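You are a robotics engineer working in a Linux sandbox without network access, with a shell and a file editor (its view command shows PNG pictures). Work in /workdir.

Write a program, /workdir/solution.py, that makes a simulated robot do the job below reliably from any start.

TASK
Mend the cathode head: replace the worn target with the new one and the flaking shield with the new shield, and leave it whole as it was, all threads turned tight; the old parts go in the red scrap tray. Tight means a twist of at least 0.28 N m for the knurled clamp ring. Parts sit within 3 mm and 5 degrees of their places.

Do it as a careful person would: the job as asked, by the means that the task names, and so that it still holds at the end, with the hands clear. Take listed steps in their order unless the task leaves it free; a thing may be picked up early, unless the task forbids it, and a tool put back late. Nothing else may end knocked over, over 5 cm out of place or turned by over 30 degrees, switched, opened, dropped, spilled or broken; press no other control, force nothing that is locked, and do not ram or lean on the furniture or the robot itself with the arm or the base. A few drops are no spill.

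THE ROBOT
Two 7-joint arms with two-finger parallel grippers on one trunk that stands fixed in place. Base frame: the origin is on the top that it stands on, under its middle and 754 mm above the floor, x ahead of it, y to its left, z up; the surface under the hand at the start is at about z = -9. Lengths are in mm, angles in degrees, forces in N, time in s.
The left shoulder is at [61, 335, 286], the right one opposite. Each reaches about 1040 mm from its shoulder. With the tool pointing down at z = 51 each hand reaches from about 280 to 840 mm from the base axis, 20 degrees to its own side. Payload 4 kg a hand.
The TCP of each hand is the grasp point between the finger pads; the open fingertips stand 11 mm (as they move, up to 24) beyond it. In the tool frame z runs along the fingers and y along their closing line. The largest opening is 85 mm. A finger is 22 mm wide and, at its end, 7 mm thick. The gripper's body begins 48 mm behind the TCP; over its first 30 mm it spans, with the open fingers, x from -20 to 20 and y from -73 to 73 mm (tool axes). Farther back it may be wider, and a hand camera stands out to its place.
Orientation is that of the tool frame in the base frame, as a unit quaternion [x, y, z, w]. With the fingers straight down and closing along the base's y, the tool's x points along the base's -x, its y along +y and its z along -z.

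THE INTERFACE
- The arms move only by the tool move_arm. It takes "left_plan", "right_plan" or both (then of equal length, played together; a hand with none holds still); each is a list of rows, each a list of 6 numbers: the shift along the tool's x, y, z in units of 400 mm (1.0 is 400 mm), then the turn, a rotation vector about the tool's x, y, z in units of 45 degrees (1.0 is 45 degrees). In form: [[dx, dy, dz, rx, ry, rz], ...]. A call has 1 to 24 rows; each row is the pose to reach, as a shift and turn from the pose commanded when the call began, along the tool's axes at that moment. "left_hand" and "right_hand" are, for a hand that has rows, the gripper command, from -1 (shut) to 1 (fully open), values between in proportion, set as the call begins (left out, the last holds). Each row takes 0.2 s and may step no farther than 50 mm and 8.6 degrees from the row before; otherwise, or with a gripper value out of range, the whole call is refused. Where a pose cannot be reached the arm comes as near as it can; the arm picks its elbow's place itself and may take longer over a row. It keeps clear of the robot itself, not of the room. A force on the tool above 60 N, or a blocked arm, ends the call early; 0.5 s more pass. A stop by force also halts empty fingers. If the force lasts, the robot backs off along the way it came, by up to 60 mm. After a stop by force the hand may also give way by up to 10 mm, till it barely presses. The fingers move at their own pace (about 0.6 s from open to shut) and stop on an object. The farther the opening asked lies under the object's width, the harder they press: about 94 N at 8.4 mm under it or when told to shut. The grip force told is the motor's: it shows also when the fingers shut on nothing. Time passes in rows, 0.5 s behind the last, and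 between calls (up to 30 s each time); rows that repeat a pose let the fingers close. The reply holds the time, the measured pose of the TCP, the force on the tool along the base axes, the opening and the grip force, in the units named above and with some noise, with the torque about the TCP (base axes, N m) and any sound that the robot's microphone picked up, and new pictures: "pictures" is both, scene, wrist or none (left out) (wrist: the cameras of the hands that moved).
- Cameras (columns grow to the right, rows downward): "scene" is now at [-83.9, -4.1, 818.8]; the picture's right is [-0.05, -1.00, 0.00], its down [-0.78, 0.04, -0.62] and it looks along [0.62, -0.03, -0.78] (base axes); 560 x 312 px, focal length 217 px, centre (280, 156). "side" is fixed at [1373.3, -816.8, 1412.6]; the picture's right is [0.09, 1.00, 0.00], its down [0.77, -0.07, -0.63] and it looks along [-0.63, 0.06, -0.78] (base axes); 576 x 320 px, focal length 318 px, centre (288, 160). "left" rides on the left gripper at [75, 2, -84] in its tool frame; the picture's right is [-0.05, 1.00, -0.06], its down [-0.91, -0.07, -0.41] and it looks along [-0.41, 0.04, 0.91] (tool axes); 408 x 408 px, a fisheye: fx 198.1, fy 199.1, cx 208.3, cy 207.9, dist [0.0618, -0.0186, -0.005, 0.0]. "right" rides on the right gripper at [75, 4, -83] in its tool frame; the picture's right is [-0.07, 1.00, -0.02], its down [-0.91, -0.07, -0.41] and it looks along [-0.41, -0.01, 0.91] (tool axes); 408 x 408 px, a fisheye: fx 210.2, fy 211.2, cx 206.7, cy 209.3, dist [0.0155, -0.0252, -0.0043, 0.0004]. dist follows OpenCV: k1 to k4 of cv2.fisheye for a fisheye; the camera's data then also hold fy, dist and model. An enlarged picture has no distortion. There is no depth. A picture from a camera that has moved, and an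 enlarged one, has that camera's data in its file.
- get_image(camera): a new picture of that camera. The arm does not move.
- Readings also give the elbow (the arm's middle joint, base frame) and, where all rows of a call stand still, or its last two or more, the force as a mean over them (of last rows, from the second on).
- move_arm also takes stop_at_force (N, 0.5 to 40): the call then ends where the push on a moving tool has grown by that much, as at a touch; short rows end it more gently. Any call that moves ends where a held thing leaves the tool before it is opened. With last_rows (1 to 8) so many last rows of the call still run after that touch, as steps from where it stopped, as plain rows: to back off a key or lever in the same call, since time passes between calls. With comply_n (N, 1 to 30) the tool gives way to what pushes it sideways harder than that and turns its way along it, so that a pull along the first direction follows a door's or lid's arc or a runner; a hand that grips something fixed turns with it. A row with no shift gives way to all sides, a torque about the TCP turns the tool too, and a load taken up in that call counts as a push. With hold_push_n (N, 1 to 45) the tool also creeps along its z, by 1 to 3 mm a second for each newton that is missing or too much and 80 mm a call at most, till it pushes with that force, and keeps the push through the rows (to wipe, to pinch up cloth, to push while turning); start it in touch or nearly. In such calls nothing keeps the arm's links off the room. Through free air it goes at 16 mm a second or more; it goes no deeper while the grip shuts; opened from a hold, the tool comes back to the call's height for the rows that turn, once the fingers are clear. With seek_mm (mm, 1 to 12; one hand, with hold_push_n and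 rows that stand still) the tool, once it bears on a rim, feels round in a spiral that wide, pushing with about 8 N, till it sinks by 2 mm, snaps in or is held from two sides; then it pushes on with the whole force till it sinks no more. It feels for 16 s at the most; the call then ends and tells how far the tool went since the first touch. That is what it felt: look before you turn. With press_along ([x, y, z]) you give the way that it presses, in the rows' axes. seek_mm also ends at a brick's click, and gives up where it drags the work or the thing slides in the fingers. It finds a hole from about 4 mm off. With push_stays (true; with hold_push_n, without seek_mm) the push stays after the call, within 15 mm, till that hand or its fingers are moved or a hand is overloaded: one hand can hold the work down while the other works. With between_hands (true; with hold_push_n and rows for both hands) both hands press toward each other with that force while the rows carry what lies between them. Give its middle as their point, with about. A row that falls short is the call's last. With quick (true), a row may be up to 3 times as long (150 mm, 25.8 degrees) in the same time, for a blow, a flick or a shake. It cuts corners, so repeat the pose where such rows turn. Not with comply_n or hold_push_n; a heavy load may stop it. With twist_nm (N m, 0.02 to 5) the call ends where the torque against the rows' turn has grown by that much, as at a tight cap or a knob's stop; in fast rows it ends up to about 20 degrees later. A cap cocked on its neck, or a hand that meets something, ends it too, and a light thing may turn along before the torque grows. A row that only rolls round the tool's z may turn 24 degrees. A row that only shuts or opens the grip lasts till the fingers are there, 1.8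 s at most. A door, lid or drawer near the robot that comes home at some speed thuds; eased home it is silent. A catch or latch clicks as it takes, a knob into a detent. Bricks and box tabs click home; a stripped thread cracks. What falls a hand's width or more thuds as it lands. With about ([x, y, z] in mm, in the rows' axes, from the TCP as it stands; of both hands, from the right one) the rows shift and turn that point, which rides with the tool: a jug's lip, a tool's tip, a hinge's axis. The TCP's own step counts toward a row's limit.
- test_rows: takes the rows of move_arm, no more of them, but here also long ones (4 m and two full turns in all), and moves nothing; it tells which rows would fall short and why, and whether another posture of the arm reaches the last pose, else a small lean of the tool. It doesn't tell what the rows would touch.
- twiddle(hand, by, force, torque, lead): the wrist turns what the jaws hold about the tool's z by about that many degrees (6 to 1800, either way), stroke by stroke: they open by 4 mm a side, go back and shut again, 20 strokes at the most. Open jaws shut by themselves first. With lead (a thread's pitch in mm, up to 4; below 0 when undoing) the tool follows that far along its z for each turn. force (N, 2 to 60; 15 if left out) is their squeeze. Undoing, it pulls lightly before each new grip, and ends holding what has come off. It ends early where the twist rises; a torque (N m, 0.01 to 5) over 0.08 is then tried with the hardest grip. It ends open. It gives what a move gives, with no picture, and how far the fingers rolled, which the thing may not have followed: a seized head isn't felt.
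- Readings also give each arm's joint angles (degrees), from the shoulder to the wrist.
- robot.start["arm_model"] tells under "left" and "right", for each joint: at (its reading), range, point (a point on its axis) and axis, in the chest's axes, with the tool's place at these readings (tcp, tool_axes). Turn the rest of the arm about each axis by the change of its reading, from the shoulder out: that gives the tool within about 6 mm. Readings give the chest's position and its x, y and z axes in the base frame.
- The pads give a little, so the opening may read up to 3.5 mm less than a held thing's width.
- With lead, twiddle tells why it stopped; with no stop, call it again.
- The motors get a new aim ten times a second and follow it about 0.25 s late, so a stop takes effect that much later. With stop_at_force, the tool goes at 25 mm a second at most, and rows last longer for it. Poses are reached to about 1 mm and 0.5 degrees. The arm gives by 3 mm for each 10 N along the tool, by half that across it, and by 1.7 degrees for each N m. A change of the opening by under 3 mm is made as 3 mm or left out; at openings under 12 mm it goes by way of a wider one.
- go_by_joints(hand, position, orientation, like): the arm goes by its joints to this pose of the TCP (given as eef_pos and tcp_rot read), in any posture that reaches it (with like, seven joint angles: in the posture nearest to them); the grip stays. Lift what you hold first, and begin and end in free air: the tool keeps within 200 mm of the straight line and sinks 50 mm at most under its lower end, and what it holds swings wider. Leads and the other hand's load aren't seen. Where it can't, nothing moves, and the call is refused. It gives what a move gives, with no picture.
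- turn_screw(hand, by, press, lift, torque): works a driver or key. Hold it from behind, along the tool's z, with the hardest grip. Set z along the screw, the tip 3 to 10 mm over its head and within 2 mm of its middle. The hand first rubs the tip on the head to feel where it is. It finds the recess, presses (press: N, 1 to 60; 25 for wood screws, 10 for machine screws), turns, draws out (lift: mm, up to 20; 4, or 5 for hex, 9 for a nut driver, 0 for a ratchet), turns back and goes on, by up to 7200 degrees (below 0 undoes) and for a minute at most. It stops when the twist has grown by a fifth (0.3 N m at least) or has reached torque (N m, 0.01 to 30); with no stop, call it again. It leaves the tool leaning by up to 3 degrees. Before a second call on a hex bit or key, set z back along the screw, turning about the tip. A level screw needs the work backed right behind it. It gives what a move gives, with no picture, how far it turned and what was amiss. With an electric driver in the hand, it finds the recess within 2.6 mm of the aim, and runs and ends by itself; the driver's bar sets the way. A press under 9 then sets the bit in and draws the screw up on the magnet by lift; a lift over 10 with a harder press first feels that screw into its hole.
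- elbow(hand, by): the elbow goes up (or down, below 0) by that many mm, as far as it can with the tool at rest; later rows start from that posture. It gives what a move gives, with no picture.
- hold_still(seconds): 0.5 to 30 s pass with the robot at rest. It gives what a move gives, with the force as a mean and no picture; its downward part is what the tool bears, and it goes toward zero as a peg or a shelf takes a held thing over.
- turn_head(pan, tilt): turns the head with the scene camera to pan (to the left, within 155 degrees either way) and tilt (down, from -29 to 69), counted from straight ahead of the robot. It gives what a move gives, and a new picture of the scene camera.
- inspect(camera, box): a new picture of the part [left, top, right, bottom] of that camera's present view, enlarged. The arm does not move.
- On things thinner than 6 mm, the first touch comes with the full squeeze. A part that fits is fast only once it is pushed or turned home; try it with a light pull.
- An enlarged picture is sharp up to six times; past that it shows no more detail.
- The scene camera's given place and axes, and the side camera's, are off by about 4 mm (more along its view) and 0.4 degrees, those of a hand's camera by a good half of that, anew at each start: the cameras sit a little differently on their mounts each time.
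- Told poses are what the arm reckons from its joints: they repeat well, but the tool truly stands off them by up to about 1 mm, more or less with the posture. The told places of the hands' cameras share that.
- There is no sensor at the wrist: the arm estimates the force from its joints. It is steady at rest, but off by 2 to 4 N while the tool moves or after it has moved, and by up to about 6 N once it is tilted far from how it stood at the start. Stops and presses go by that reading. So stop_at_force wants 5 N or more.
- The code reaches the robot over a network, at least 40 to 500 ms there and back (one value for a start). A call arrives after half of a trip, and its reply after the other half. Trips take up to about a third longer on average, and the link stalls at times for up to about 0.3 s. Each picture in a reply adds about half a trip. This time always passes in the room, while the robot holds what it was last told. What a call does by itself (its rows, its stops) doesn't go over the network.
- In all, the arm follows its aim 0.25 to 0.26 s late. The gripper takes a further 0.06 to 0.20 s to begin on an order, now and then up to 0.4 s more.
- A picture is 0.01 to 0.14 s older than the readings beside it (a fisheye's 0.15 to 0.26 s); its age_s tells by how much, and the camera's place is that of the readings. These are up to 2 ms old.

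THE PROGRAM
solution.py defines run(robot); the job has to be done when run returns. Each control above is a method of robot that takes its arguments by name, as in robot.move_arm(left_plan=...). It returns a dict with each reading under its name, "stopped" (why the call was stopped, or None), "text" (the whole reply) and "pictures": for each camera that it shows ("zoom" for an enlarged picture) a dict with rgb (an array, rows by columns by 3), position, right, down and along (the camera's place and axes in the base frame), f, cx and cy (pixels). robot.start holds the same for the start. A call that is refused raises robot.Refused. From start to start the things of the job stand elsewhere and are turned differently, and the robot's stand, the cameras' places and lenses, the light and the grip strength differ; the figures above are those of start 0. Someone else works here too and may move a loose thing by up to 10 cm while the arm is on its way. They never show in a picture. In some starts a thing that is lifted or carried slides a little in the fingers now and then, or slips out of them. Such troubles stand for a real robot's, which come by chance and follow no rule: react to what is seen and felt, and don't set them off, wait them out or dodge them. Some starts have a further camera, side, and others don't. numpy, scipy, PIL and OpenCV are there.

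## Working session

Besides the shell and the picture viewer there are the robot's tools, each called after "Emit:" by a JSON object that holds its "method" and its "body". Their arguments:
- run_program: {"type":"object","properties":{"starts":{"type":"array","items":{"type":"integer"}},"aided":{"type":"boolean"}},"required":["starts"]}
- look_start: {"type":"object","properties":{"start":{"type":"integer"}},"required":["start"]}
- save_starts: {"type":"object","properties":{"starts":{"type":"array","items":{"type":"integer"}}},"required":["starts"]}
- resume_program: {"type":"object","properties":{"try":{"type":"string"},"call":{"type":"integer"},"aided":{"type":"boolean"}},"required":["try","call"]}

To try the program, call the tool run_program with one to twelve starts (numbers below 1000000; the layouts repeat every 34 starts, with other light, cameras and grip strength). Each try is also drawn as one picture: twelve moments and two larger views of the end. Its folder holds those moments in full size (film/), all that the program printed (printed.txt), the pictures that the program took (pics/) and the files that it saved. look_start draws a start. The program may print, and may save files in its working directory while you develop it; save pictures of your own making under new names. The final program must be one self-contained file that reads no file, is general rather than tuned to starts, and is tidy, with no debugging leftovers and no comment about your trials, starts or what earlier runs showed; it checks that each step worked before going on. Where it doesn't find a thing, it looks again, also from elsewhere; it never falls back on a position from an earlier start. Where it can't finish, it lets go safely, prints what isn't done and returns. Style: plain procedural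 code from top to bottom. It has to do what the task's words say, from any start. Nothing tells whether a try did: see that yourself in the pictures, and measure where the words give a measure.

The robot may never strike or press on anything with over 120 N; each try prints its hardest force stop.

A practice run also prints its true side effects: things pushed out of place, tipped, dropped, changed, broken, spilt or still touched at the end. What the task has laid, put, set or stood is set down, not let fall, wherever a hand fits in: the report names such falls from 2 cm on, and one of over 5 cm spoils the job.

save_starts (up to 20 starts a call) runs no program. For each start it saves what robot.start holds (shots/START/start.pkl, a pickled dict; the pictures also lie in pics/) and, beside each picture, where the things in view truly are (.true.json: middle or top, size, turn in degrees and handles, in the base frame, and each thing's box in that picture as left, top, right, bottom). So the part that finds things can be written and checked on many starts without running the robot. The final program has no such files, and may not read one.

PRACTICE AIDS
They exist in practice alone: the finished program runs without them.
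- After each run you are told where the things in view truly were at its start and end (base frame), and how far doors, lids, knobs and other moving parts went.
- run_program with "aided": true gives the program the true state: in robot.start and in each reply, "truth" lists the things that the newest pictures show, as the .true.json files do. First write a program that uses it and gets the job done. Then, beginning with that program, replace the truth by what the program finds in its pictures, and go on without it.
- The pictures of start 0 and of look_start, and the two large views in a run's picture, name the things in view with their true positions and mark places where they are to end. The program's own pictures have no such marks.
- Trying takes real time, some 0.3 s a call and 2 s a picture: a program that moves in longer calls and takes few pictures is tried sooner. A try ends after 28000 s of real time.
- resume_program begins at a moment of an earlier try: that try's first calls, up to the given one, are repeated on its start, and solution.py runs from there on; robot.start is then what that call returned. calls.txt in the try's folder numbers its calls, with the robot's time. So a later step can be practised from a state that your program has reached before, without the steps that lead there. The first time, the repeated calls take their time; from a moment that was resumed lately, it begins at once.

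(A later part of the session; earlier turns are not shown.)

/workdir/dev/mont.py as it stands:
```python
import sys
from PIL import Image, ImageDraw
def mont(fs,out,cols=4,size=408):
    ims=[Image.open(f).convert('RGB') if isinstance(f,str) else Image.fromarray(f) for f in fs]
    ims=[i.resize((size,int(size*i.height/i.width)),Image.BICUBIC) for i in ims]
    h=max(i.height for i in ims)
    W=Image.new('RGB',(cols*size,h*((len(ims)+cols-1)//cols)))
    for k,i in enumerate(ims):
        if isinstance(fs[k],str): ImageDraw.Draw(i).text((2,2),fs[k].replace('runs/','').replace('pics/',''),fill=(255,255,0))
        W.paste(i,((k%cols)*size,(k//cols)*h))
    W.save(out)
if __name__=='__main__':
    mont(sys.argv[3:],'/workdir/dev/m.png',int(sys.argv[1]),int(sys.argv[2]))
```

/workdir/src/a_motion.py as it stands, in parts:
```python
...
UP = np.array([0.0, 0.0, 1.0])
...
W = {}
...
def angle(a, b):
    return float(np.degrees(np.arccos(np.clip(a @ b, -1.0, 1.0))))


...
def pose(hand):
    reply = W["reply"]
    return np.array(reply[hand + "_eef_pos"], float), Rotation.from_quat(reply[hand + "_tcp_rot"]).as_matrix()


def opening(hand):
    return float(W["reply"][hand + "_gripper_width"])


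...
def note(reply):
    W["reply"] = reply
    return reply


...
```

Emit:
{"method": "run_program", "body": {"starts": [0,4,5], "aided": true}}

```text
start 0: the program ran to its end; ended at 194 s after 115 calls; force stops 0; side effects: none; picture: runs/014_start0/film.png
truly, at the start (base frame, mm): cathode head middle [712.0, -75.0, 19.0], turned -6.0 degrees; new target middle [488.0, -87.0, 4.0], turned -89.0 degrees; knurled clamp ring middle [712.0, -75.0, 41.0], turned -6.0 degrees; new shield middle [549.0, -220.0, 13.0], turned -23.0 degrees; worn target middle [712.0, -75.0, 43.0], turned -6.0 degrees; flaking shield middle [712.0, -75.0, 35.0], turned -6.0 degrees; scrap tray top [892.0, -109.0, 3.0], turned 180.0 degrees; blue lab t-shirt middle [205.0, -58.0, 34.0], its own corners (two of the hem, then the upper outer ends) [[299.0, -61.0, -6.0], [192.0, -76.0, -8.0], [300.0, 61.0, 2.0], [267.0, -125.0, -8.0]], the middle of its top edge [99.0, -13.0, -5.0], 12% lying open; sputter leaflet middle [760.0, 205.0, 114.0], turned -7.0 degrees; sputter head kit board middle [714.0, -42.0, -5.0], turned -7.0 degrees
truly, at the end (base frame, mm): cathode head middle [1010.0, -138.0, 19.0], turned -5.0 degrees; new target middle [489.0, -87.0, 4.0], turned -89.0 degrees; knurled clamp ring middle [1011.0, -138.0, 40.0], turned -5.0 degrees; new shield middle [549.0, -220.0, 13.0], turned -23.0 degrees; worn target middle [1011.0, -139.0, 43.0], turned -2.0 degrees; flaking shield middle [1010.0, -138.0, 35.0], turned -47.0 degrees
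53   114   sight_tray right -> None {[1043.4 -127.3    0. ],[73.21 61.24],175.03}
  53   114   > fetch flaking shield place_in_tray
  53   114    plan_grip left flaking shield [1019.4  -112.3    46.64] -> (143.28,[889.99 -93.79  50.17],R(az-27,lean56.8)) 
  53   114    plan_grip right flaking shield [1016.4  -139.3    46.64] -> (9.29,[889.75 -98.2   50.5 ],R(az16,lean53.6)) 
  53   114    > sight right flaking shield
  55   117     spot_in view flaking shield [895.54 -96.57  59.97] 40 -> True [895.94 -96.48  59.11] tilt 0.1  q [0.74] TRUE [896.0, -96.0] [14.0, 58.0] tilt 0 yaw -22.0
  55   117    plan_grip right flaking shield [1016.4  -139.3    46.64] -> (9.29,[890.22 -98.07  49.59],R(az16,lean54.1)) 
  57   122    spot_in view flaking shield [895.94 -96.48  59.11] 16 -> True [895.74 -96.6   58.54] tilt 0.1  q [0.93] TRUE [896.0, -96.0] [14.0, 58.0] tilt 0 yaw -22.0
  59   124      move {'stop_at_f': '8'} [889.2, -98.0, 48.7] R(az15,lean54.0) F [-3.7, 0.2, -1.3] T 0.15 w 71.5 g 0.0 
  60   126      move {'right_han': '0.27'} [889.2, -98.5, 48.8] R(az15,lean54.0) F [-3.6, 0.4, -0.8] T 0.17 w 58.1 g 31.5 
  62   129    measure_hold right -> True (flaking shield,[11.68  0.12  0.2 ],[ 0.81 -0.01 -0.58]) q [0.82] w 58.1
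  62   129   > set_down right [1016.4  -139.3    46.64]
  63   129      move {} [1005.1, -132.7, 60.2] R(az11,lean53.8) F [-13.6, 3.4, 0.4] T 0.36 w 57.6 g 28.6  heard: thud, thud
  64   133    measure_hold right -> True (flaking shield,[ 8.85 -0.03 -5.33],[ 0.88  0.   -0.48]) q [0.69] w 57.6
  66   136    measure_hold right -> True (flaking shield,[ 6.7   0.48 -7.24],[ 0.3   0.07 -0.95]) q [0.56] w 57.6
  68   138    measure_hold right -> False (flaking shield,[ 6.7   0.48 -7.24],[ 0.3   0.07 -0.95]) q [] w 57.6
  69   138      move {'stop_at_f': '6'} [1020.6, -137.6, 59.5] R(az10,lean56.9) F [-9.4, 0.3, 0.8] T 0.03 w 57.6 g 28.4 stopped in row 5 (right hand): the force on the tool changed by as much as was asked; the commanded pose now l
  69   140    > release right
  70   140       move {'right_han': '0.61'} [1020.0, -137.7, 59.5] R(az10,lean57.2) F [-3.1, 0.7, -2.2] T 0.22 w 68.9 g 0.0 
  73   149    > survey
  84   161    > survey
  95   173    > survey
 106   185    > survey
Stopped because the scrap tray is nowhere to be seen. Not done: the flaking shield is in the tray; the clamp ring is off; the worn target is in the tray; the new target is in; the clamp ring is on; the clamp ring is tight; the new shield is on
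 115   192  END cpu 18

start 4: the program ran to its end; ended at 509 s after 281 calls; force stops 0; side effects: none; picture: runs/014_start4/film.png
truly, at the start (base frame, mm): cathode head middle [368.0, -174.0, 24.0], turned -78.0 degrees; new target middle [262.0, -22.0, 10.0], turned -180.0 degrees; knurled clamp ring middle [368.0, -174.0, 46.0], turned 65.0 degrees; new shield middle [186.0, -14.0, 24.0], turned 179.0 degrees; worn target middle [368.0, -174.0, 48.0], turned -78.0 degrees; flaking shield middle [368.0, -174.0, 39.0], turned -78.0 degrees; scrap tray top [348.0, -396.0, 9.0], turned 111.0 degrees; red scrap tray middle [348.0, -396.0, 14.0], turned 111.0 degrees; sputter head kit board middle [372.0, -179.0, 1.0], turned -81.0 degrees; sputter leaflet middle [640.0, -118.0, 134.0], turned -81.0 degrees
truly, at the end (base frame, mm): cathode head middle [368.0, -176.0, 24.0], turned -116.0 degrees; new target middle [368.0, -176.0, 48.0], turned 117.0 degrees; knurled clamp ring middle [368.0, -176.0, 45.0], turned 150.0 degrees; new shield middle [368.0, -176.0, 39.0], turned 122.0 degrees; worn target middle [312.0, -366.0, 14.0], turned -129.0 degrees; flaking shield middle [370.0, -422.0, 30.0], turned -122.0 degrees; scrap tray top [347.0, -396.0, 9.0], turned 111.0 degrees
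w 150.0
 259   468   seat_error right clamp ring -> (2.74,2.22,0.27) 
 260   469  > mount new shield 1.50
 260   469   > fetch new shield place_on_head
 260   469    plan_grip left new shield [ 369.27 -175.63   60.12] -> (11.87,[176.7  -15.03  42.25],R(az-71,lean0.0)) 
 260   469    plan_grip right new shield [ 369.27 -175.63   60.12] -> (7.85,[176.7  -15.03  42.25],R(az70,lean0.0)) 
 260   469    > sight right new shield
 262   473     spot_in view new shield [176.7  -15.03  45.25] 40 -> True [180.99 -14.63  47.22] tilt 13.3  q [0.82] TRUE [186.0, -14.0] [-4.0, 52.0] tilt 13 yaw 179.0
 262   473    plan_grip right new shield [ 369.27 -175.63   60.12] -> (8.13,[181.68 -14.57  44.31],R(az84,lean13.3)) 
 264   478    spot_in view new shield [180.99 -14.63  47.22] 16 -> True [180.6  -14.4   45.19] tilt 12.6  q [0.58] TRUE [186.0, -14.0] [-4.0, 52.0] tilt 13 yaw 179.0
 266   479      move {'stop_at_f': '8'} [180.9, -13.8, 41.6] R(az84,lean12.6) F [-1.2, -0.3, -0.8] T -0.1 w 69.2 g 0.1 
 267   482      move {'right_han': '0.21'} [182.0, -13.7, 42.3] R(az84,lean12.2) F [-0.1, 0.8, -0.2] T -0.17 w 55.6 g 36.0 
 269   484    measure_hold right -> True (new shield,[-0.24  0.27 -2.57],[-0.01 -0.   -1.  ]) q [0.57] w 55.6
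 271   490    measure_hold right -> False (new shield,[-0.24  0.27 -2.57],[-0.01 -0.   -1.  ]) q [] w 55.6
 272   490    spot_in view head [ 369.02 -175.67   17.57] 12 -> True [ 368.81 -175.48   17.24] tilt 0.2  q [0.85] TRUE [368.0, -176.0] [5.0, 44.0] tilt 0 yaw -116.0
 275   493      move {'stop_at_f': '6'} [369.0, -175.3, 62.2] R(az26,lean0.3) F [0.2, 0.6, 0.5] T -0.15 w 55.6 g 35.5 
 276   498      move {'stop_at_f': '6'} [369.4, -175.0, 58.1] R(az26,lean0.5) F [0.4, 0.8, -2.4] T 0.06 w 55.6 g 35.6 stopped in row 5 (right hand): the force on the tool changed by as much as was asked; the commanded pose now l heard: snap
 276   500   lower_onto_head right new shield [0. 0. 0.] -> 0.88 
 276   500   > release right
 277   500      move {'right_han': '0.55'} [368.9, -175.1, 58.8] R(az26,lean0.6) F [-0.6, 0.2, 0.2] T -0.13 w 65.6 g 0.0 
 279   503    spot_in view head [ 368.81 -175.48   17.24] 14 -> True [ 368.62 -175.39   17.36] tilt 0.1  q [0.84] TRUE [368.0, -176.0] [5.0, 44.0] tilt 0 yaw -116.0
 279   503    spot_in view new shield [ 368.72 -175.41   60.92] 8 -> True [ 369.16 -175.23   60.79] tilt 0.2  q [0.62] TRUE [368.0, -176.0] [18.0, 61.0] tilt 0 yaw 122.0
 279   503   seat_error right new shield -> (0.88,0.47,0.19) 
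 281   509  END cpu 28

start 5: the program ran to its end; ended at 580 s after 298 calls; force stops 0; side effects: none; picture: runs/014_start5/film.png
truly, at the start (base frame, mm): cathode head middle [667.0, 119.0, 21.0], turned -3.0 degrees; new target middle [477.0, -35.0, 3.0], turned -160.0 degrees; knurled clamp ring middle [667.0, 119.0, 44.0], turned -102.0 degrees; new shield middle [553.0, 53.0, 22.0], turned -13.0 degrees; worn target middle [667.0, 119.0, 46.0], turned -3.0 degrees; flaking shield middle [667.0, 119.0, 37.0], turned -3.0 degrees; scrap tray top [860.0, 163.0, 3.0], turned -159.0 degrees; sputter leaflet middle [586.0, 421.0, 125.0], turned 15.0 degrees; sputter head kit board middle [650.0, 157.0, -5.0], turned 14.0 degrees; blue lab t-shirt middle [177.0, -3.0, 35.0], its own corners (two of the hem, then the upper outer ends) [[267.0, 25.0, -5.0], [171.0, -24.0, -7.0], [228.0, 140.0, 3.0], [257.0, -46.0, -7.0]], the middle of its top edge [62.0, 5.0, -4.0], 12% lying open
truly, at the end (base frame, mm): cathode head middle [663.0, 120.0, 21.0], turned -5.0 degrees; new target middle [663.0, 120.0, 46.0], turned -137.0 degrees; knurled clamp ring middle [663.0, 120.0, 47.0], turned 142.0 degrees; new shield middle [552.0, 53.0, 22.0], turned -13.0 degrees; worn target middle [814.0, 167.0, 9.0], turned -13.0 degrees; flaking shield middle [891.0, 169.0, 26.0], turned 5.0 degrees; scrap tray top [860.0, 163.0, 3.0], turned -159.0 degrees
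542    > sight left clamp ring
 278   546     spot_in view clamp ring [664.91 119.68  73.79] 40 -> False TRUE [663.0, 120.0] [35.0, 58.0] tilt 0 yaw 142.0
 279   546     spot_in view clamp ring [664.91 119.68  73.79] 150 -> True [664.67 120.05  72.98] tilt 11.2  q [0.68] TRUE [663.0, 120.0] [35.0, 58.0] tilt 0 yaw 142.0
 279   546    plan_grip left clamp ring [663.46 119.73  54.25] -> (8.06,[665.61 120.    77.73],R(az-19,lean11.2)) 
 281   551    spot_in view clamp ring [664.67 120.05  72.98] 16 -> False TRUE [663.0, 120.0] [35.0, 58.0] tilt 0 yaw 142.0
 282   551    spot_in view clamp ring [664.67 120.05  72.98] 110 -> False TRUE [663.0, 120.0] [35.0, 58.0] tilt 0 yaw 142.0
 282   551    > sight left clamp ring
 284   556     spot_in view clamp ring [664.67 120.05  72.98] 40 -> False TRUE [663.0, 120.0] [35.0, 58.0] tilt 0 yaw 142.0
 285   556     spot_in view clamp ring [664.67 120.05  72.98] 150 -> True [664.57 120.02  73.78] tilt 4.4  q [0.68] TRUE [663.0, 120.0] [35.0, 58.0] tilt 0 yaw 142.0
 285   556    plan_grip left clamp ring [663.46 119.73  54.25] -> (7.99,[664.26 120.24  78.61],R(az-19,lean4.4)) 
 287   561    spot_in view clamp ring [664.57 120.02  73.78] 16 -> False TRUE [663.0, 120.0] [35.0, 58.0] tilt 0 yaw 142.0
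 288   561    spot_in view clamp ring [664.57 120.02  73.78] 110 -> False TRUE [663.0, 120.0] [35.0, 58.0] tilt 0 yaw 142.0
 288   561    > sight left clamp ring
 290   565     spot_in view clamp ring [664.57 120.02  73.78] 40 -> False TRUE [663.0, 120.0] [35.0, 58.0] tilt 0 yaw 142.0
 291   565     spot_in view clamp ring [664.57 120.02  73.78] 150 -> True [664.33 119.9   73.54] tilt 3.6  q [0.68] TRUE [663.0, 120.0] [35.0, 58.0] tilt 0 yaw 142.0
 291   565    plan_grip left clamp ring [663.46 119.73  54.25] -> (7.94,[664.04 119.99  78.37],R(az-19,lean3.6)) 
 293   571    spot_in view clamp ring [664.33 119.9   73.54] 16 -> False TRUE [663.0, 120.0] [35.0, 58.0] tilt 0 yaw 142.0
 294   571    spot_in view clamp ring [664.33 119.9   73.54] 110 -> False TRUE [663.0, 120.0] [35.0, 58.0] tilt 0 yaw 142.0
 294   571    > sight left clamp ring
 296   575     spot_in view clamp ring [664.33 119.9   73.54] 40 -> True [664.98 119.76  70.16] tilt 13.9  q [0.86] TRUE [663.0, 120.0] [35.0, 58.0] tilt 0 yaw 142.0
Trying again: the clamp ring could not be made out from close by
Stopped because the clamp ring could not be made out from close by. Not done: the clamp ring is on; the clamp ring is tight; the new shield is on
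 298   580  END cpu 42
```

```bash
cd /workdir && cut -c1-210 runs/014_start0/printed.txt | head -32; echo; cut -c1-200 runs/014_start4/printed.txt | sed -n '8,75p' | grep -v "spot_in view head\|plan_grip\|right_han"
```

```text
   0     0   > survey
  11    20  find_kit -> None {[713.55 -49.54   0.  ],[329.48 138.8 ],173.52} {[ 897.3  -115.79    0.  ],[75. 60.],180.00} scale 0.98 head[710.99 -81.82  17.63] new target[485.04 -93.77  17.77] new shield[ 552.2
  11    20   > sight right head
  13    38    spot_in view head [710.99 -81.82  17.63] 40 -> True [714.65 -71.65  22.73] tilt 0.1  q [1.0] TRUE [712.0, -75.0] [-1.0, 40.0] tilt 0 yaw -6.0
  15    41   spot_in view head [714.65 -71.65  22.73] 20 -> True [715.66 -71.39  22.09] tilt 0.0  q [1.0] TRUE [712.0, -75.0] [-1.0, 40.0] tilt 0 yaw -6.0
  17    46   spot_in view head [715.66 -71.39  22.09] 20 -> True [713.42 -79.97  21.  ] tilt 0.1  q [0.93] TRUE [712.0, -75.0] [-1.0, 40.0] tilt 0 yaw -6.0
  20    55   spot_in view head [713.42 -79.97  21.  ] 20 -> True [707.26 -72.24  20.87] tilt 0.3  q [0.93] TRUE [712.0, -75.0] [-1.0, 40.0] tilt 0 yaw -6.0
  22    60   spot_in view head [707.26 -72.24  20.87] 20 -> True [715.94 -71.88  21.22] tilt 0.1  q [1.0] TRUE [712.0, -75.0] [-1.0, 40.0] tilt 0 yaw -6.0
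  25    63     move {'stop_at_f': '6'} [657.6, -96.3, 36.0] R(az22,lean0.1) F [-0.8, 1.3, 2.4] T 0.08 w 0.0 g 74.9 stopped in row 19 (right hand): the force on the tool changed by as much as was asked; the comm
  26    69  calibrate right -> None trim [ 1.2   0.38  8.65 -0.15  0.14  0.1 ] scale 0.9883 floor -1.8 bal [0.99 0.94 1.08]
  26    69  > scrap flaking shield
  28    72   sight_tray right -> None {[ 888.55 -109.54    0.  ],[72.5 60. ],180.00}
  28    72   > fetch flaking shield place_in_tray
  28    72    plan_grip left flaking shield [ 912.55 -118.54   46.64] -> (13.95,[706.97 -71.98  47.27],R(az-32,lean51.0)) 
  28    72    plan_grip right flaking shield [ 912.55 -100.54   46.64] -> (12.40,[708.41 -76.34  49.01],R(az21,lean30.0)) 
  28    72    > sight right head
  30    75     spot_in view head [711.83 -75.    12.  ] 40 -> True [712.25 -74.84  10.88] tilt 0.0  q [1.0] TRUE [712.0, -75.0] [-1.0, 40.0] tilt 0 yaw -6.0
  30    75    plan_grip right flaking shield [ 912.55 -100.54   46.64] -> (12.42,[708.8  -76.16  47.9 ],R(az21,lean30.0)) 
  32    80    spot_in view flaking shield [712.23 -74.82  55.36] 16 -> True [712.06 -75.15  57.94] tilt 1.0  q [1.0] TRUE [712.0, -75.0] [13.0, 57.0] tilt 0 yaw -6.0
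  34    82      move {'stop_at_f': '8'} [708.4, -76.4, 49.5] R(az21,lean30.2) F [-2.1, 1.5, -0.9] T 0.22 w 72.0 g 0.0 
  35    84      move {'right_han': '0.27'} [708.3, -76.3, 50.7] R(az21,lean30.2) F [-2.4, 2.0, -0.4] T 0.2 w 57.6 g 27.5 
  37    87    spot_in view head [712.25 -74.84  10.88] 12 -> True [711.46 -75.42  12.21] tilt 0.0  q [0.8] TRUE [712.0, -75.0] [-1.0, 40.0] tilt 0 yaw -6.0
  38    87      move {} [696.3, -81.0, 52.3] R(az21,lean26.3) F [-7.1, -0.7, -7.0] T 0.08 w 57.6 g 28.0 stopped in row 11 (right hand): the arm was blocked; the commanded pose is now the measured one
  39    90    measure_hold right -> True (flaking shield,[ 5.58  0.05 -4.13],[ 0.46 -0.01 -0.89]) q [0.78] w 57.6
  39    90   > set_down right [ 912.55 -100.54   46.64]
  40    90      move {} [904.3, -96.0, 67.1] R(az16,lean29.5) F [-18.4, 2.8, 0.2] T 0.17 w 57.1 g 25.6  heard: pop
  41    96    measure_hold right -> True (flaking shield,[ 2.57 -0.1  -7.26],[ 0.7   0.02 -0.71]) q [0.85] w 57.1
  43    99    measure_hold right -> True (flaking shield,[ -4.52   0.17 -19.89],[ 0.85  0.03 -0.52]) q [0.77] w 57.6
  45   102    measure_hold right -> False (flaking shield,[ -4.52   0.17 -19.89],[ 0.85  0.03 -0.52]) q [] w 61.9
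  46   102      move {'stop_at_f': '6'} [927.6, -96.4, 66.8] R(az0,lean58.6) F [-12.4, -1.1, -2.8] T -0.11 w 61.9 g 56.6 stopped in row 4 (right hand): the force on the tool changed by as much as was asked; the
  46   104    > release right
  47   104       move {'right_han': '0.61'} [927.7, -96.1, 67.1] R(az1,lean58.7) F [-6.0, 0.6, -0.7] T 0.18 w 68.9 g 0.2 

  25    61     move {'stop_at_f': '6'} [319.0, -198.1, 41.3] R(az27,lean0.1) F [-2.2, 0.4, 1.8] T -0.13 w 0.0 g 69.9 stopped in row 19 (right hand): the force on the tool changed by as much as was ask
  26    67  calibrate right -> None trim [-0.28 -2.33  6.55 -0.   -0.1  -0.1 ] scale 0.9456 floor 4.1 bal [0.91 0.95 1.18]
  26    67  > scrap flaking shield
  28    70   sight_tray right -> None {[ 347.99 -396.19    0.  ],[80.67 61.74],111.04}
  28    70   > fetch flaking shield place_in_tray
  28    70    > sight right head
  32    79    spot_in view flaking shield [ 368.8  -173.53   59.56] 16 -> True [ 369.72 -173.09   61.05] tilt 0.3  q [0.74] TRUE [368.0, -174.0] [18.0, 61.0] tilt 0 yaw -78.0
  34    80      move {'stop_at_f': '8'} [369.7, -173.7, 56.1] R(az27,lean0.2) F [-0.4, -0.3, 0.2] T -0.22 w 68.8 g 0.0 
  36    84      move {} [370.1, -173.1, 64.7] R(az27,lean0.1) F [-1.5, -0.8, -1.2] T -0.22 w 55.6 g 35.7  heard: pop
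  39    88    measure_hold right -> True (flaking shield,[-0.27  0.58 -4.1 ],[ 0.01  0.   -1.  ]) q [0.55] w 55.6
  39    88   > set_down right [ 371.99 -423.19   50.61]
  41    94    measure_hold right -> False (flaking shield,[-0.27  0.58 -4.1 ],[ 0.01  0.   -1.  ]) q [] w 55.6
  42    94      move {'stop_at_f': '6'} [372.0, -422.6, 47.3] R(az-17,lean0.6) F [-2.3, -1.0, 0.7] T -0.23 w 55.6 g 35.9 stopped in row 12 (right hand): the force on the tool changed by as much as was
  42    97    > release right
  47   104   sight_tray right -> None {[ 348.23 -396.29    0.  ],[80.58 61.74],111.04}
  48   104   spot_in view flaking shield [ 371.55 -423.04   51.4 ] 50 -> True [ 371.63 -422.64   52.09] tilt 13.3  q [0.87] TRUE [371.0, -422.0] [9.0, 51.0] tilt 0 yaw -122.0
  48   104  > take_ring_off
  48   104   > unscrew_ring
  48   104    > sight right head
  52   112     spot_in view clamp ring [ 369.11 -173.32   56.15] 8 -> True [ 370.47 -172.3    59.18] tilt 2.5  q [0.52] TRUE [368.0, -174.0] [35.0, 56.0] tilt 0 yaw 65.0
  52   112    seat_error right clamp ring -> (4.03,1.70,2.48) 
  54   113      move {'stop_at_f': '8'} [371.3, -172.2, 66.9] R(az27,lean0.4) F [-0.4, -0.2, -0.4] T -0.08 w 60.8 g 0.0 
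  57   119     spot_in view clamp ring [ 368.67 -173.79   55.95] 8 -> True [ 368.61 -175.4    57.52] tilt 1.1  q [0.63] TRUE [368.0, -174.0] [35.0, 56.0] tilt 0 yaw 65.0
  57   119    seat_error right clamp ring -> (2.57,1.61,1.06) 
  63   132     spot_in view clamp ring [ 368.03 -175.21   56.12] 8 -> True [ 367.57 -177.53   58.95] tilt 0.2  q [0.68] TRUE [368.0, -175.0] [36.0, 57.0] tilt 0 yaw -30.0
  63   132    seat_error right clamp ring -> (3.83,2.36,0.24) 
  69   145     spot_in view clamp ring [ 368.65 -177.03   56.46] 8 -> True [ 368.11 -179.24   59.83] tilt 0.4  q [0.69] TRUE [368.0, -177.0] [37.0, 58.0] tilt 0 yaw -125.0
  69   145    seat_error right clamp ring -> (4.38,2.27,0.39) 
  75   158     spot_in view clamp ring [ 368.73 -178.14   56.01] 8 -> True [ 368.2  -180.37   60.12] tilt 0.3  q [0.72] TRUE [368.0, -177.0] [37.0, 58.0] tilt 0 yaw 139.0
  75   158    seat_error right clamp ring -> (5.11,2.29,0.29) 
  81   170     spot_in view clamp ring [ 368.18 -178.85   56.  ] 8 -> True [ 367.67 -181.46   60.78] tilt 0.2  q [0.71] TRUE [368.0, -179.0] [38.0, 59.0] tilt 0 yaw 44.0
  81   170    seat_error right clamp ring -> (5.79,2.66,0.18) 
  87   183     spot_in view clamp ring [ 368.12 -179.22   56.33] 8 -> True [ 367.86 -181.71   61.12] tilt 0.3  q [0.71] TRUE [368.0, -179.0] [38.0, 59.0] tilt 0 yaw -51.0
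  87   183    seat_error right clamp ring -> (5.79,2.51,0.25) 
  88   185   > fetch clamp ring place_aside
  91   192    spot_in view clamp ring [ 367.86 -181.71   61.12] 16 -> True [ 370.68 -178.15   61.8 ] tilt 0.7  q [0.65] TRUE [368.0, -179.0] [38.0, 59.0] tilt 0 yaw -51.0
  93   194      move {'stop_at_f': '8'} [371.1, -177.9, 67.9] R(az26,lean0.2) F [-1.1, 0.3, 1.0] T -0.13 w 60.8 g 0.0 
```

```bash
cd /workdir && sed -n '34,42p' runs/014_start0/calls.txt | cut -c1-400; ls runs/014_start0/ runs/014_start0/film; python dev/mont.py 4 408 runs/014_start0/pics/0{32,37,39,41}_zoom.png
```

```text
34 84.0 s move_arm
35 85.3 s move_arm
36 87.0 s move_arm
37 87.1 s inspect
38 90.5 s move_arm
39 90.7 s inspect
40 96.3 s move_arm
41 96.5 s inspect
42 99.0 s move_arm
runs/014_start0/:
calls.txt
film
film.png
pics
printed.txt
snaps.pkl
solution.py

runs/014_start0/film:
00_0s.png
01_20s.png
02_46s.png
03_68s.png
04_80s.png
05_102s.png
06_114s.png
07_136s.png
08_154s.png
09_168s.png
10_180s.png
11_194s.pngTraceback (most recent call last):
  File "/workdir/dev/mont.py", line 13, in <module>
    mont(sys.argv[3:],'/workdir/dev/m.png',int(sys.argv[1]),int(sys.argv[2]))
    ~~~~^^^^^^^^^^^^^^^^^^^^^^^^^^^^^^^^^^^^^^^^^^^^^^^^^^^^^^^^^^^^^^^^^^^^^
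  File "/workdir/dev/mont.py", line 4, in mont
    ims=[Image.open(f).convert('RGB') if isinstance(f,str) else Image.fromarray(f) for f in fs]
         ~~~~~~~~~~^^^
    fp = builtins.open(filename, "rb")
FileNotFoundError: [Errno 2] No such file or directory: 'runs/014_start0/pics/032_zoom.png'
```

View /workdir/dev/m.png

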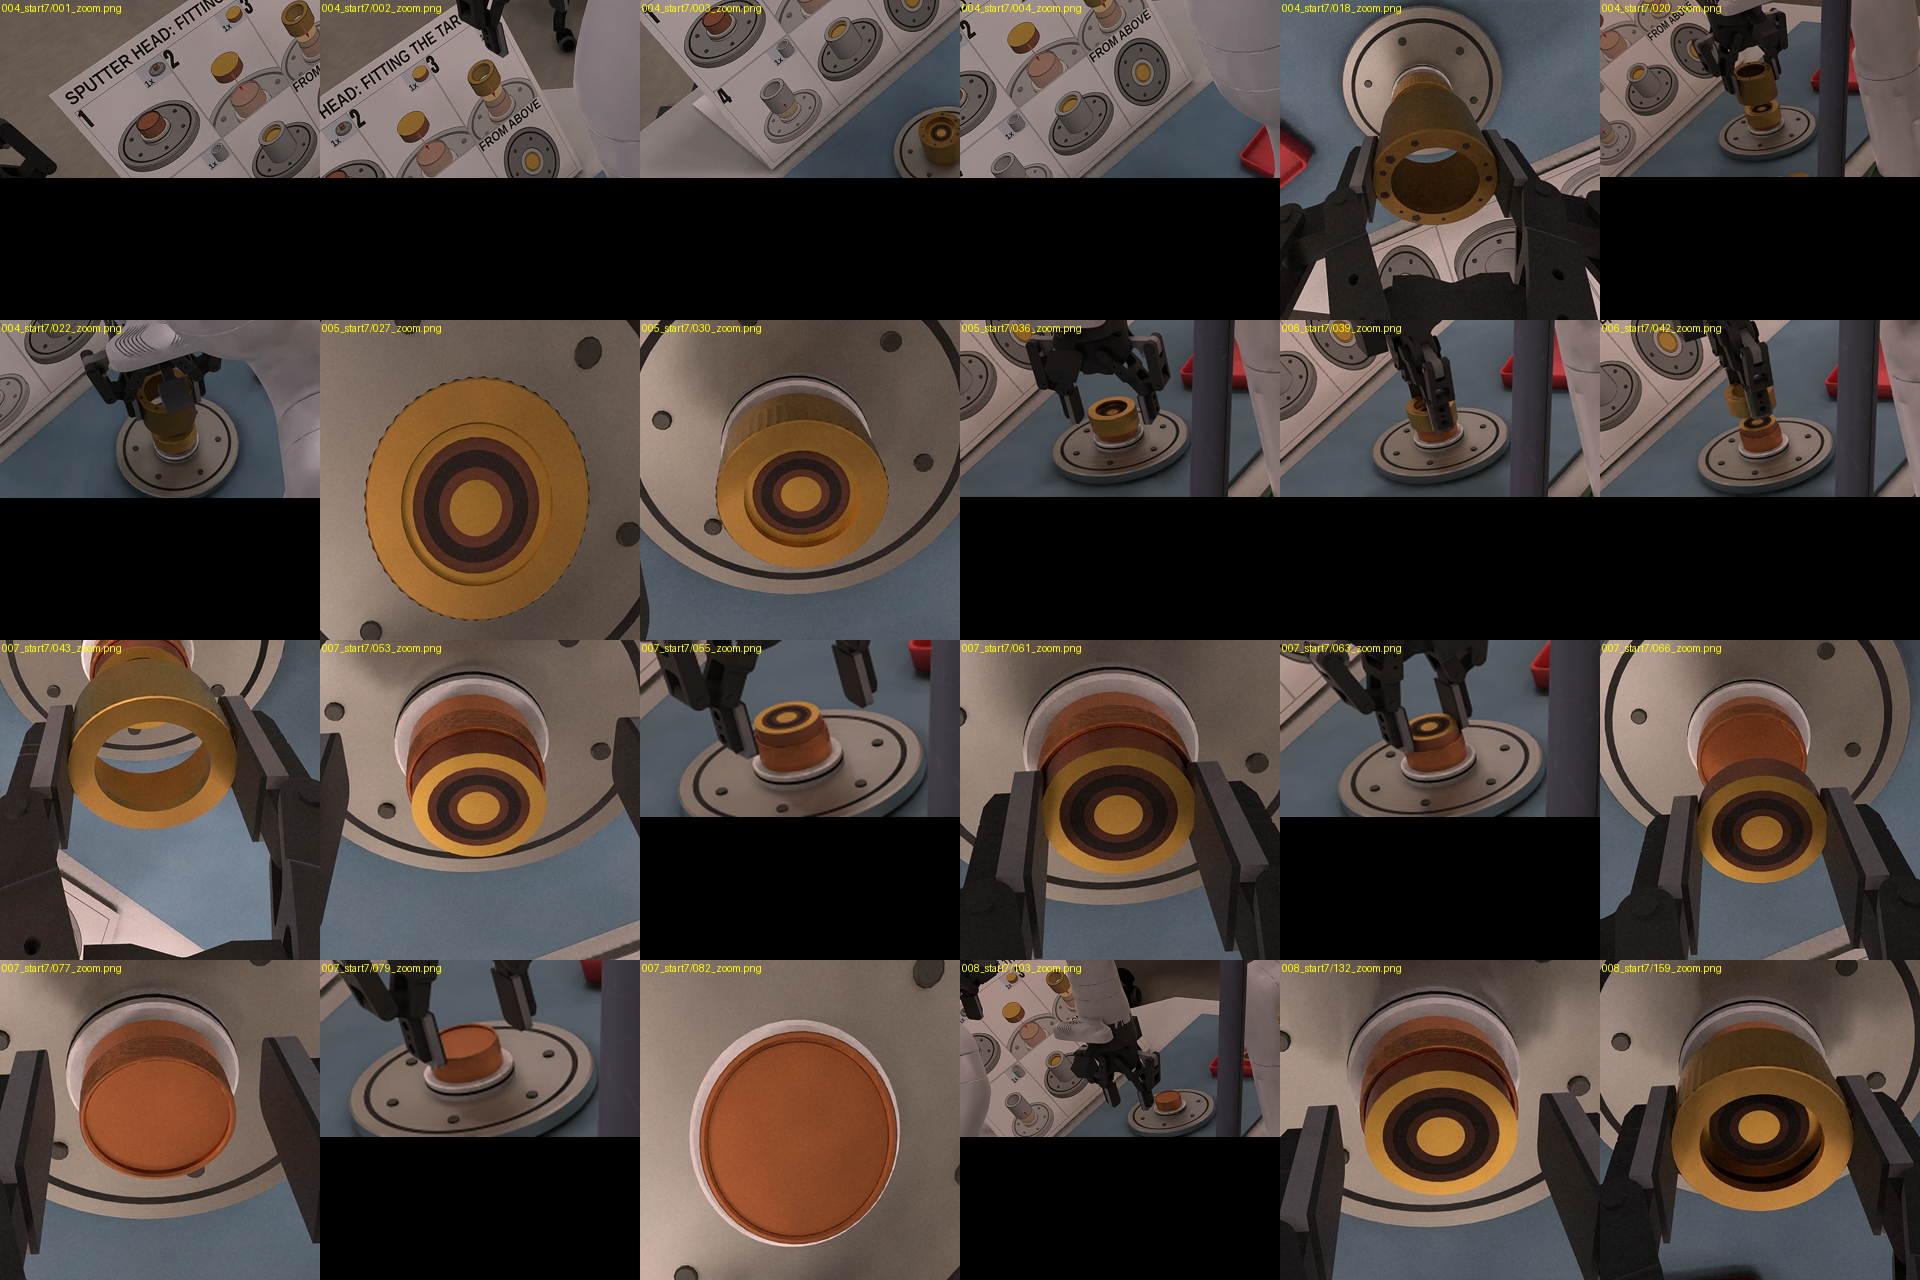

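```bash
cd /workdir && ls runs/014_start0/pics | tr '\n' ' ' | cut -c1-1500; echo; ls runs/014_start4/pics | wc -l; du -sh runs/014_start4; df -h . | tail -1; cat runs/014_start0/pics/$(ls runs/014_start0/pics | grep zoom.json | head -1)
```

```text
000_left.json 000_left.png 000_right.json 000_right.png 000_scene.json 000_scene.png 000_side.json 000_side.png 007_scene.json 007_scene.png 008_zoom.json 008_zoom.png 009_zoom.json 009_zoom.png 010_zoom.json 010_zoom.png 011_zoom.json 011_zoom.png 012_zoom.json 012_zoom.png 013_zoom.json 013_zoom.png 016_zoom.json 016_zoom.png 018_zoom.json 018_zoom.png 021_zoom.json 021_zoom.png 025_zoom.json 025_zoom.png 028_zoom.json 028_zoom.png 035_zoom.json 035_zoom.png 038_zoom.json 038_zoom.png 041_zoom.json 041_zoom.png 047_zoom.json 047_zoom.png 049_zoom.json 049_zoom.png 052_zoom.json 052_zoom.png 054_zoom.json 054_zoom.png 057_zoom.json 057_zoom.png 063_zoom.json 063_zoom.png 064_zoom.json 064_zoom.png 067_zoom.json 067_zoom.png 069_zoom.json 069_zoom.png 072_zoom.json 072_zoom.png 078_zoom.json 078_zoom.png 080_zoom.json 080_zoom.png 082_zoom.json 082_zoom.png 085_zoom.json 085_zoom.png 091_zoom.json 091_zoom.png 095_scene.json 095_scene.png 096_zoom.json 096_zoom.png 097_zoom.json 097_zoom.png 098_zoom.json 098_zoom.png 099_zoom.json 099_zoom.png 100_zoom.json 100_zoom.png 101_zoom.json 101_zoom.png 103_zoom.json 103_zoom.png 107_scene.json 107_scene.png 108_zoom.json 108_zoom.png 109_zoom.json 109_zoom.png 110_zoom.json 110_zoom.png 111_zoom.json 111_zoom.png 112_zoom.json 112_zoom.png 113_zoom.json 113_zoom.png 115_zoom.json 115_zoom.png 119_scene.json 119_scene.png 120_zoom.json 120_zoom.png 121_zoom.json 121_zoom.png 122_zoom.json 122_zoom.png 123_zoom.json 123_zoom.png 124

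162
24M	runs/014_start4
/dev/vda        252G  1.8G   80G   3% /
{"position": [-88.8, -9.9, 813.4], "right": [-0.1383, -0.9904, 0.0], "down": [-0.8196, 0.1145, -0.5613], "along": [0.5559, -0.0776, -0.8276], "f": 650.2, "cx": 505.0, "cy": 396.0, "age_s": 0.138}
```

```bash
cd /workdir && cat > dev/pics.py <<'E'
import sys,glob,json,re
import numpy as np
from PIL import Image
sys.path.insert(0,'/workdir/dev')
def zooms(run):
    calls=[int(l.split()[0]) for l in open(run+'/calls.txt') if l.strip().endswith('inspect')]
    fs=sorted(glob.glob(run+'/pics/*_zoom.png'),key=lambda f:int(re.findall(r'(\d+)_zoom',f)[0]))
    return dict(zip(calls[len(calls)-len(fs):],fs))
def load(f):
    d=json.load(open(f[:-4]+'.json')); d['rgb']=np.array(Image.open(f).convert('RGB')); return d
if __name__=='__main__':
    from mont import mont
    fs=[]
    for a in sys.argv[1:]:
        if '_' in a: Z=zooms('/workdir/runs/'+a.replace('_','_start'))
        else: fs.append(Z[int(a)])
    mont(fs,'/workdir/dev/m.png',min(len(fs),4),408 if len(fs)<5 else 340)
E
python dev/pics.py 014_0 32 37 39 41
```

```text
(no output)
```

View /workdir/dev/m.png

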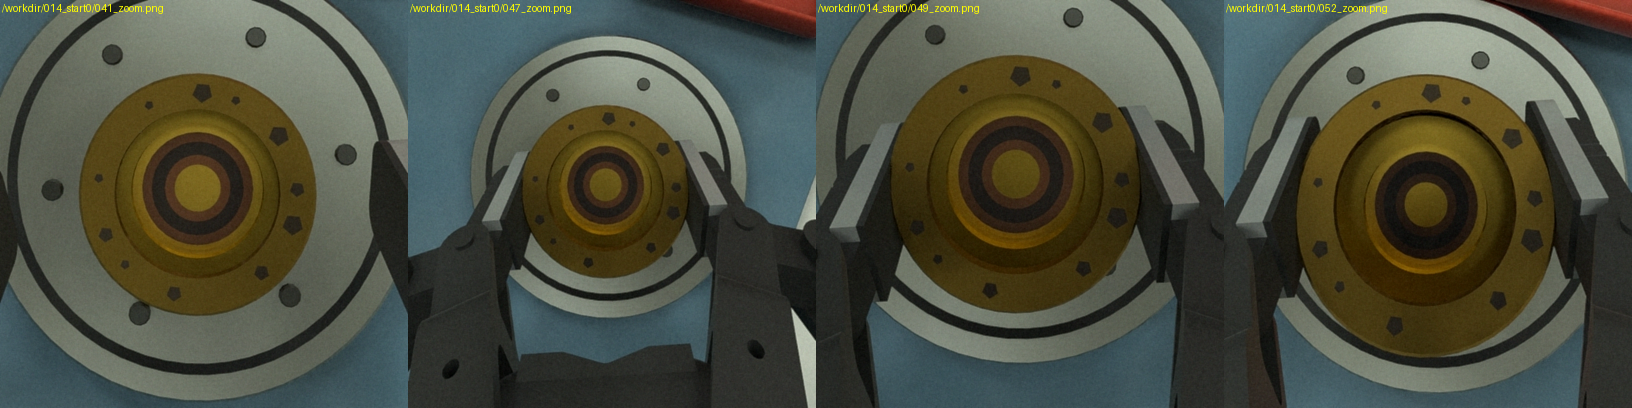

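```bash
cd /workdir && cat > dev/exp1.py <<'E'
np.set_printoptions(suppress=True, linewidth=220, precision=2)
def show(h,tag=''):
    r=W['reply']; p,R=pose(h)
    snd = [l for l in r["text"].split("\n") if "heard" in l.lower()]
    print(tag,'t',r['time_s'],'p',p,'lean %.1f'%angle(R[:,2],-UP),'F',r[h+'_wrist_force'],'T',r[h+'_torque'],'w',opening(h),(r['stopped'] or '')[:160],*snd)
def tr(robot):
    r=robot.get_image(camera='right')
    print('    ',[(t['name'][:8],t['centre'][:2],t['foot_top_z'],t['tilt']) for t in r['truth'] if t['name'] in ('cathode head','flaking shield')])
def run(robot):
    h='right'; W['reply']=robot.start
    p,R=pose(h)
    def mv(d,rot=(0,0,0),n=2,**k):
        v=np.r_[R.T@np.array(d,float)/400,R.T@np.array(rot,float)/45]
        note(robot.move_arm(right_plan=[(v*min(1,(i+1)/n)).tolist() for i in range(n+3)],**k))
    mv([0,0,0],right_hand=-1); show(h,'grip'); print(W['reply']['text'])
    for k in range(9):
        mv([0,0,2]); show(h,'up')
    tr(robot)
    mv([0,0,-14],n=5); show(h,'down'); tr(robot)
    for a in (3,-6,9,-12,6):
        mv([0,0,0],a*R[:,1],n=3); show(h,'rock%d'%a); tr(robot)
    for a in (20,-40,20):
        mv([0,0,0],[0,0,a],n=6); show(h,'twist%d'%a)
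    tr(robot)
E
cat src/a_motion.py dev/exp1.py > solution.py
```

```text
(no output)
```

Emit:
{"method": "resume_program", "body": {"try": "014_start0", "call": 35, "aided": true}}

```text
start 0: the program ran to its end; ended at 123 s after 27 calls; force stops 0; side effects: sputter flaking is still touched; picture: runs/015_start0/film.png
truly, at the start (base frame, mm): cathode head middle [712.0, -75.0, 19.0], turned -6.0 degrees; new target middle [488.0, -87.0, 4.0], turned -89.0 degrees; knurled clamp ring middle [712.0, -75.0, 41.0], turned -6.0 degrees; new shield middle [549.0, -220.0, 13.0], turned -23.0 degrees; worn target middle [712.0, -75.0, 43.0], turned -6.0 degrees; flaking shield middle [712.0, -75.0, 35.0], turned -6.0 degrees; scrap tray top [892.0, -109.0, 3.0], turned 180.0 degrees; blue lab t-shirt middle [205.0, -58.0, 34.0], its own corners (two of the hem, then the upper outer ends) [[299.0, -61.0, -6.0], [192.0, -76.0, -8.0], [300.0, 61.0, 2.0], [267.0, -125.0, -8.0]], the middle of its top edge [99.0, -13.0, -5.0], 12% lying open; sputter leaflet middle [760.0, 205.0, 114.0], turned -7.0 degrees; sputter head kit board middle [714.0, -42.0, -5.0], turned -7.0 degrees
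truly, at the end (base frame, mm): cathode head middle [711.0, -76.0, 19.0], turned -6.0 degrees; new target middle [489.0, -87.0, 4.0], turned -89.0 degrees; knurled clamp ring middle [711.0, -76.0, 41.0], turned -6.0 degrees; new shield middle [549.0, -220.0, 13.0], turned -23.0 degrees; worn target middle [711.0, -76.0, 43.0], turned -6.0 degrees; flaking shield middle [712.0, -76.0, 42.0], turned -6.0 degrees; scrap tray top [893.0, -109.0, 3.0], turned 180.0 degrees; sputter head kit board middle [714.0, -42.0, -5.0], turned -7.0 degrees; red scrap tray middle [893.0, -109.0, 9.0], turned 180.0 degrees; sputter leaflet middle [760.0, 205.0, 114.0], turned -7.0 degrees
n 30.2 F [-4.4, 2.5, -2.0] T [-0.43, -0.18, 0.19] w 57.6 
up t 90.5 p [708.4 -76.3  50.8] lean 30.2 F [-4.4, 3.2, -6.7] T [-0.43, -0.22, 0.19] w 57.6 
up t 92.1 p [708.4 -76.3  50.8] lean 30.1 F [-4.0, 3.8, -11.5] T [-0.43, -0.24, 0.19] w 57.6 
up t 93.8 p [708.5 -76.3  50.9] lean 29.9 F [-3.9, 3.9, -14.4] T [-0.45, -0.21, 0.19] w 57.6 
up t 95.4 p [708.2 -76.7  51. ] lean 29.9 F [-0.9, 2.0, -16.7] T [-0.38, -0.14, 0.28] w 57.6 
up t 97.0 p [708.3 -77.1  51.3] lean 29.7 F [-1.3, 2.4, -17.2] T [-0.33, -0.16, 0.3] w 57.6 
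up t 98.7 p [707.4 -77.6  51.4] lean 29.6 F [-0.7, 1.9, -17.3] T [-0.43, -0.2, 0.2] w 57.6 
up t 100.4 p [707.1 -77.5  51.6] lean 29.5 F [-1.8, 0.8, -16.6] T [-0.37, -0.2, 0.26] w 57.6 
up t 102.0 p [706.4 -77.9  51.6] lean 29.2 F [-1.3, 0.1, -16.3] T [-0.3, -0.18, 0.29] w 57.6 
     [('cathode ', [709.0, -76.0], [-2.0, 42.0], 1), ('flaking ', [710.0, -76.0], [12.0, 58.0], 1)]
down t 104.5 p [707.2 -77.6  51. ] lean 30.0 F [-8.3, -2.1, -8.1] T [-0.23, -0.16, 0.15] w 57.6 
     [('cathode ', [711.0, -76.0], [-2.0, 40.0], 0), ('flaking ', [711.0, -76.0], [12.0, 57.0], 0)]
rock3 t 106.5 p [707.3 -77.5  56.5] lean 32.4 F [-11.4, -3.2, -1.4] T [-0.5, 0.18, 0.11] w 57.6  heard: pop
     [('cathode ', [711.0, -76.0], [-1.0, 40.0], 0), ('flaking ', [711.0, -76.0], [18.0, 63.0], 1)]
rock-6 t 108.6 p [709.2 -76.7  57.2] lean 27.6 F [-11.6, -2.2, -2.4] T [-0.43, -0.41, 0.2] w 57.6 
     [('cathode ', [711.0, -76.0], [-2.0, 41.0], 0), ('flaking ', [712.0, -76.0], [16.0, 66.0], 4)]
rock9 t 110.7 p [707.2 -77.6  61.1] lean 35.3 F [-13.6, -3.7, 5.2] T [-0.6, 0.53, 0.05] w 57.6 
     [('cathode ', [711.0, -76.0], [-1.0, 40.0], 0), ('flaking ', [712.0, -76.0], [21.0, 69.0], 3)]
rock-12 t 112.8 p [711.8 -75.7  59.1] lean 25.3 F [-6.3, 0.0, -3.1] T [-0.25, -0.72, 0.09] w 57.6 
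     [('cathode ', [712.0, -76.0], [-5.0, 47.0], 3), ('flaking ', [714.0, -75.0], [16.0, 69.0], 7)]
rock6 t 114.8 p [708.8 -76.9  58.1] lean 30.0 F [-10.1, -2.1, 1.2] T [-0.3, 0.0, 0.03] w 57.6 
     [('cathode ', [711.0, -76.0], [-1.0, 40.0], 0), ('flaking ', [712.0, -76.0], [18.0, 65.0], 2)]
twist20 t 117.5 p [709.5 -77.9  57.5] lean 30.0 F [-8.8, -2.9, -1.7] T [-0.13, 0.06, 0.2] w 57.6 
twist-40 t 120.0 p [708.9 -76.4  57.6] lean 30.3 F [-9.0, -1.5, -3.3] T [-0.48, -0.4, -0.05] w 57.6 
twist20 t 122.4 p [709.  -76.9  57.9] lean 30.0 F [-10.2, -2.8, -1.0] T [-0.45, -0.14, 0.12] w 57.6 
     [('cathode ', [711.0, -76.0], [-1.0, 40.0], 0), ('flaking ', [712.0, -76.0], [18.0, 65.0], 2)]
```

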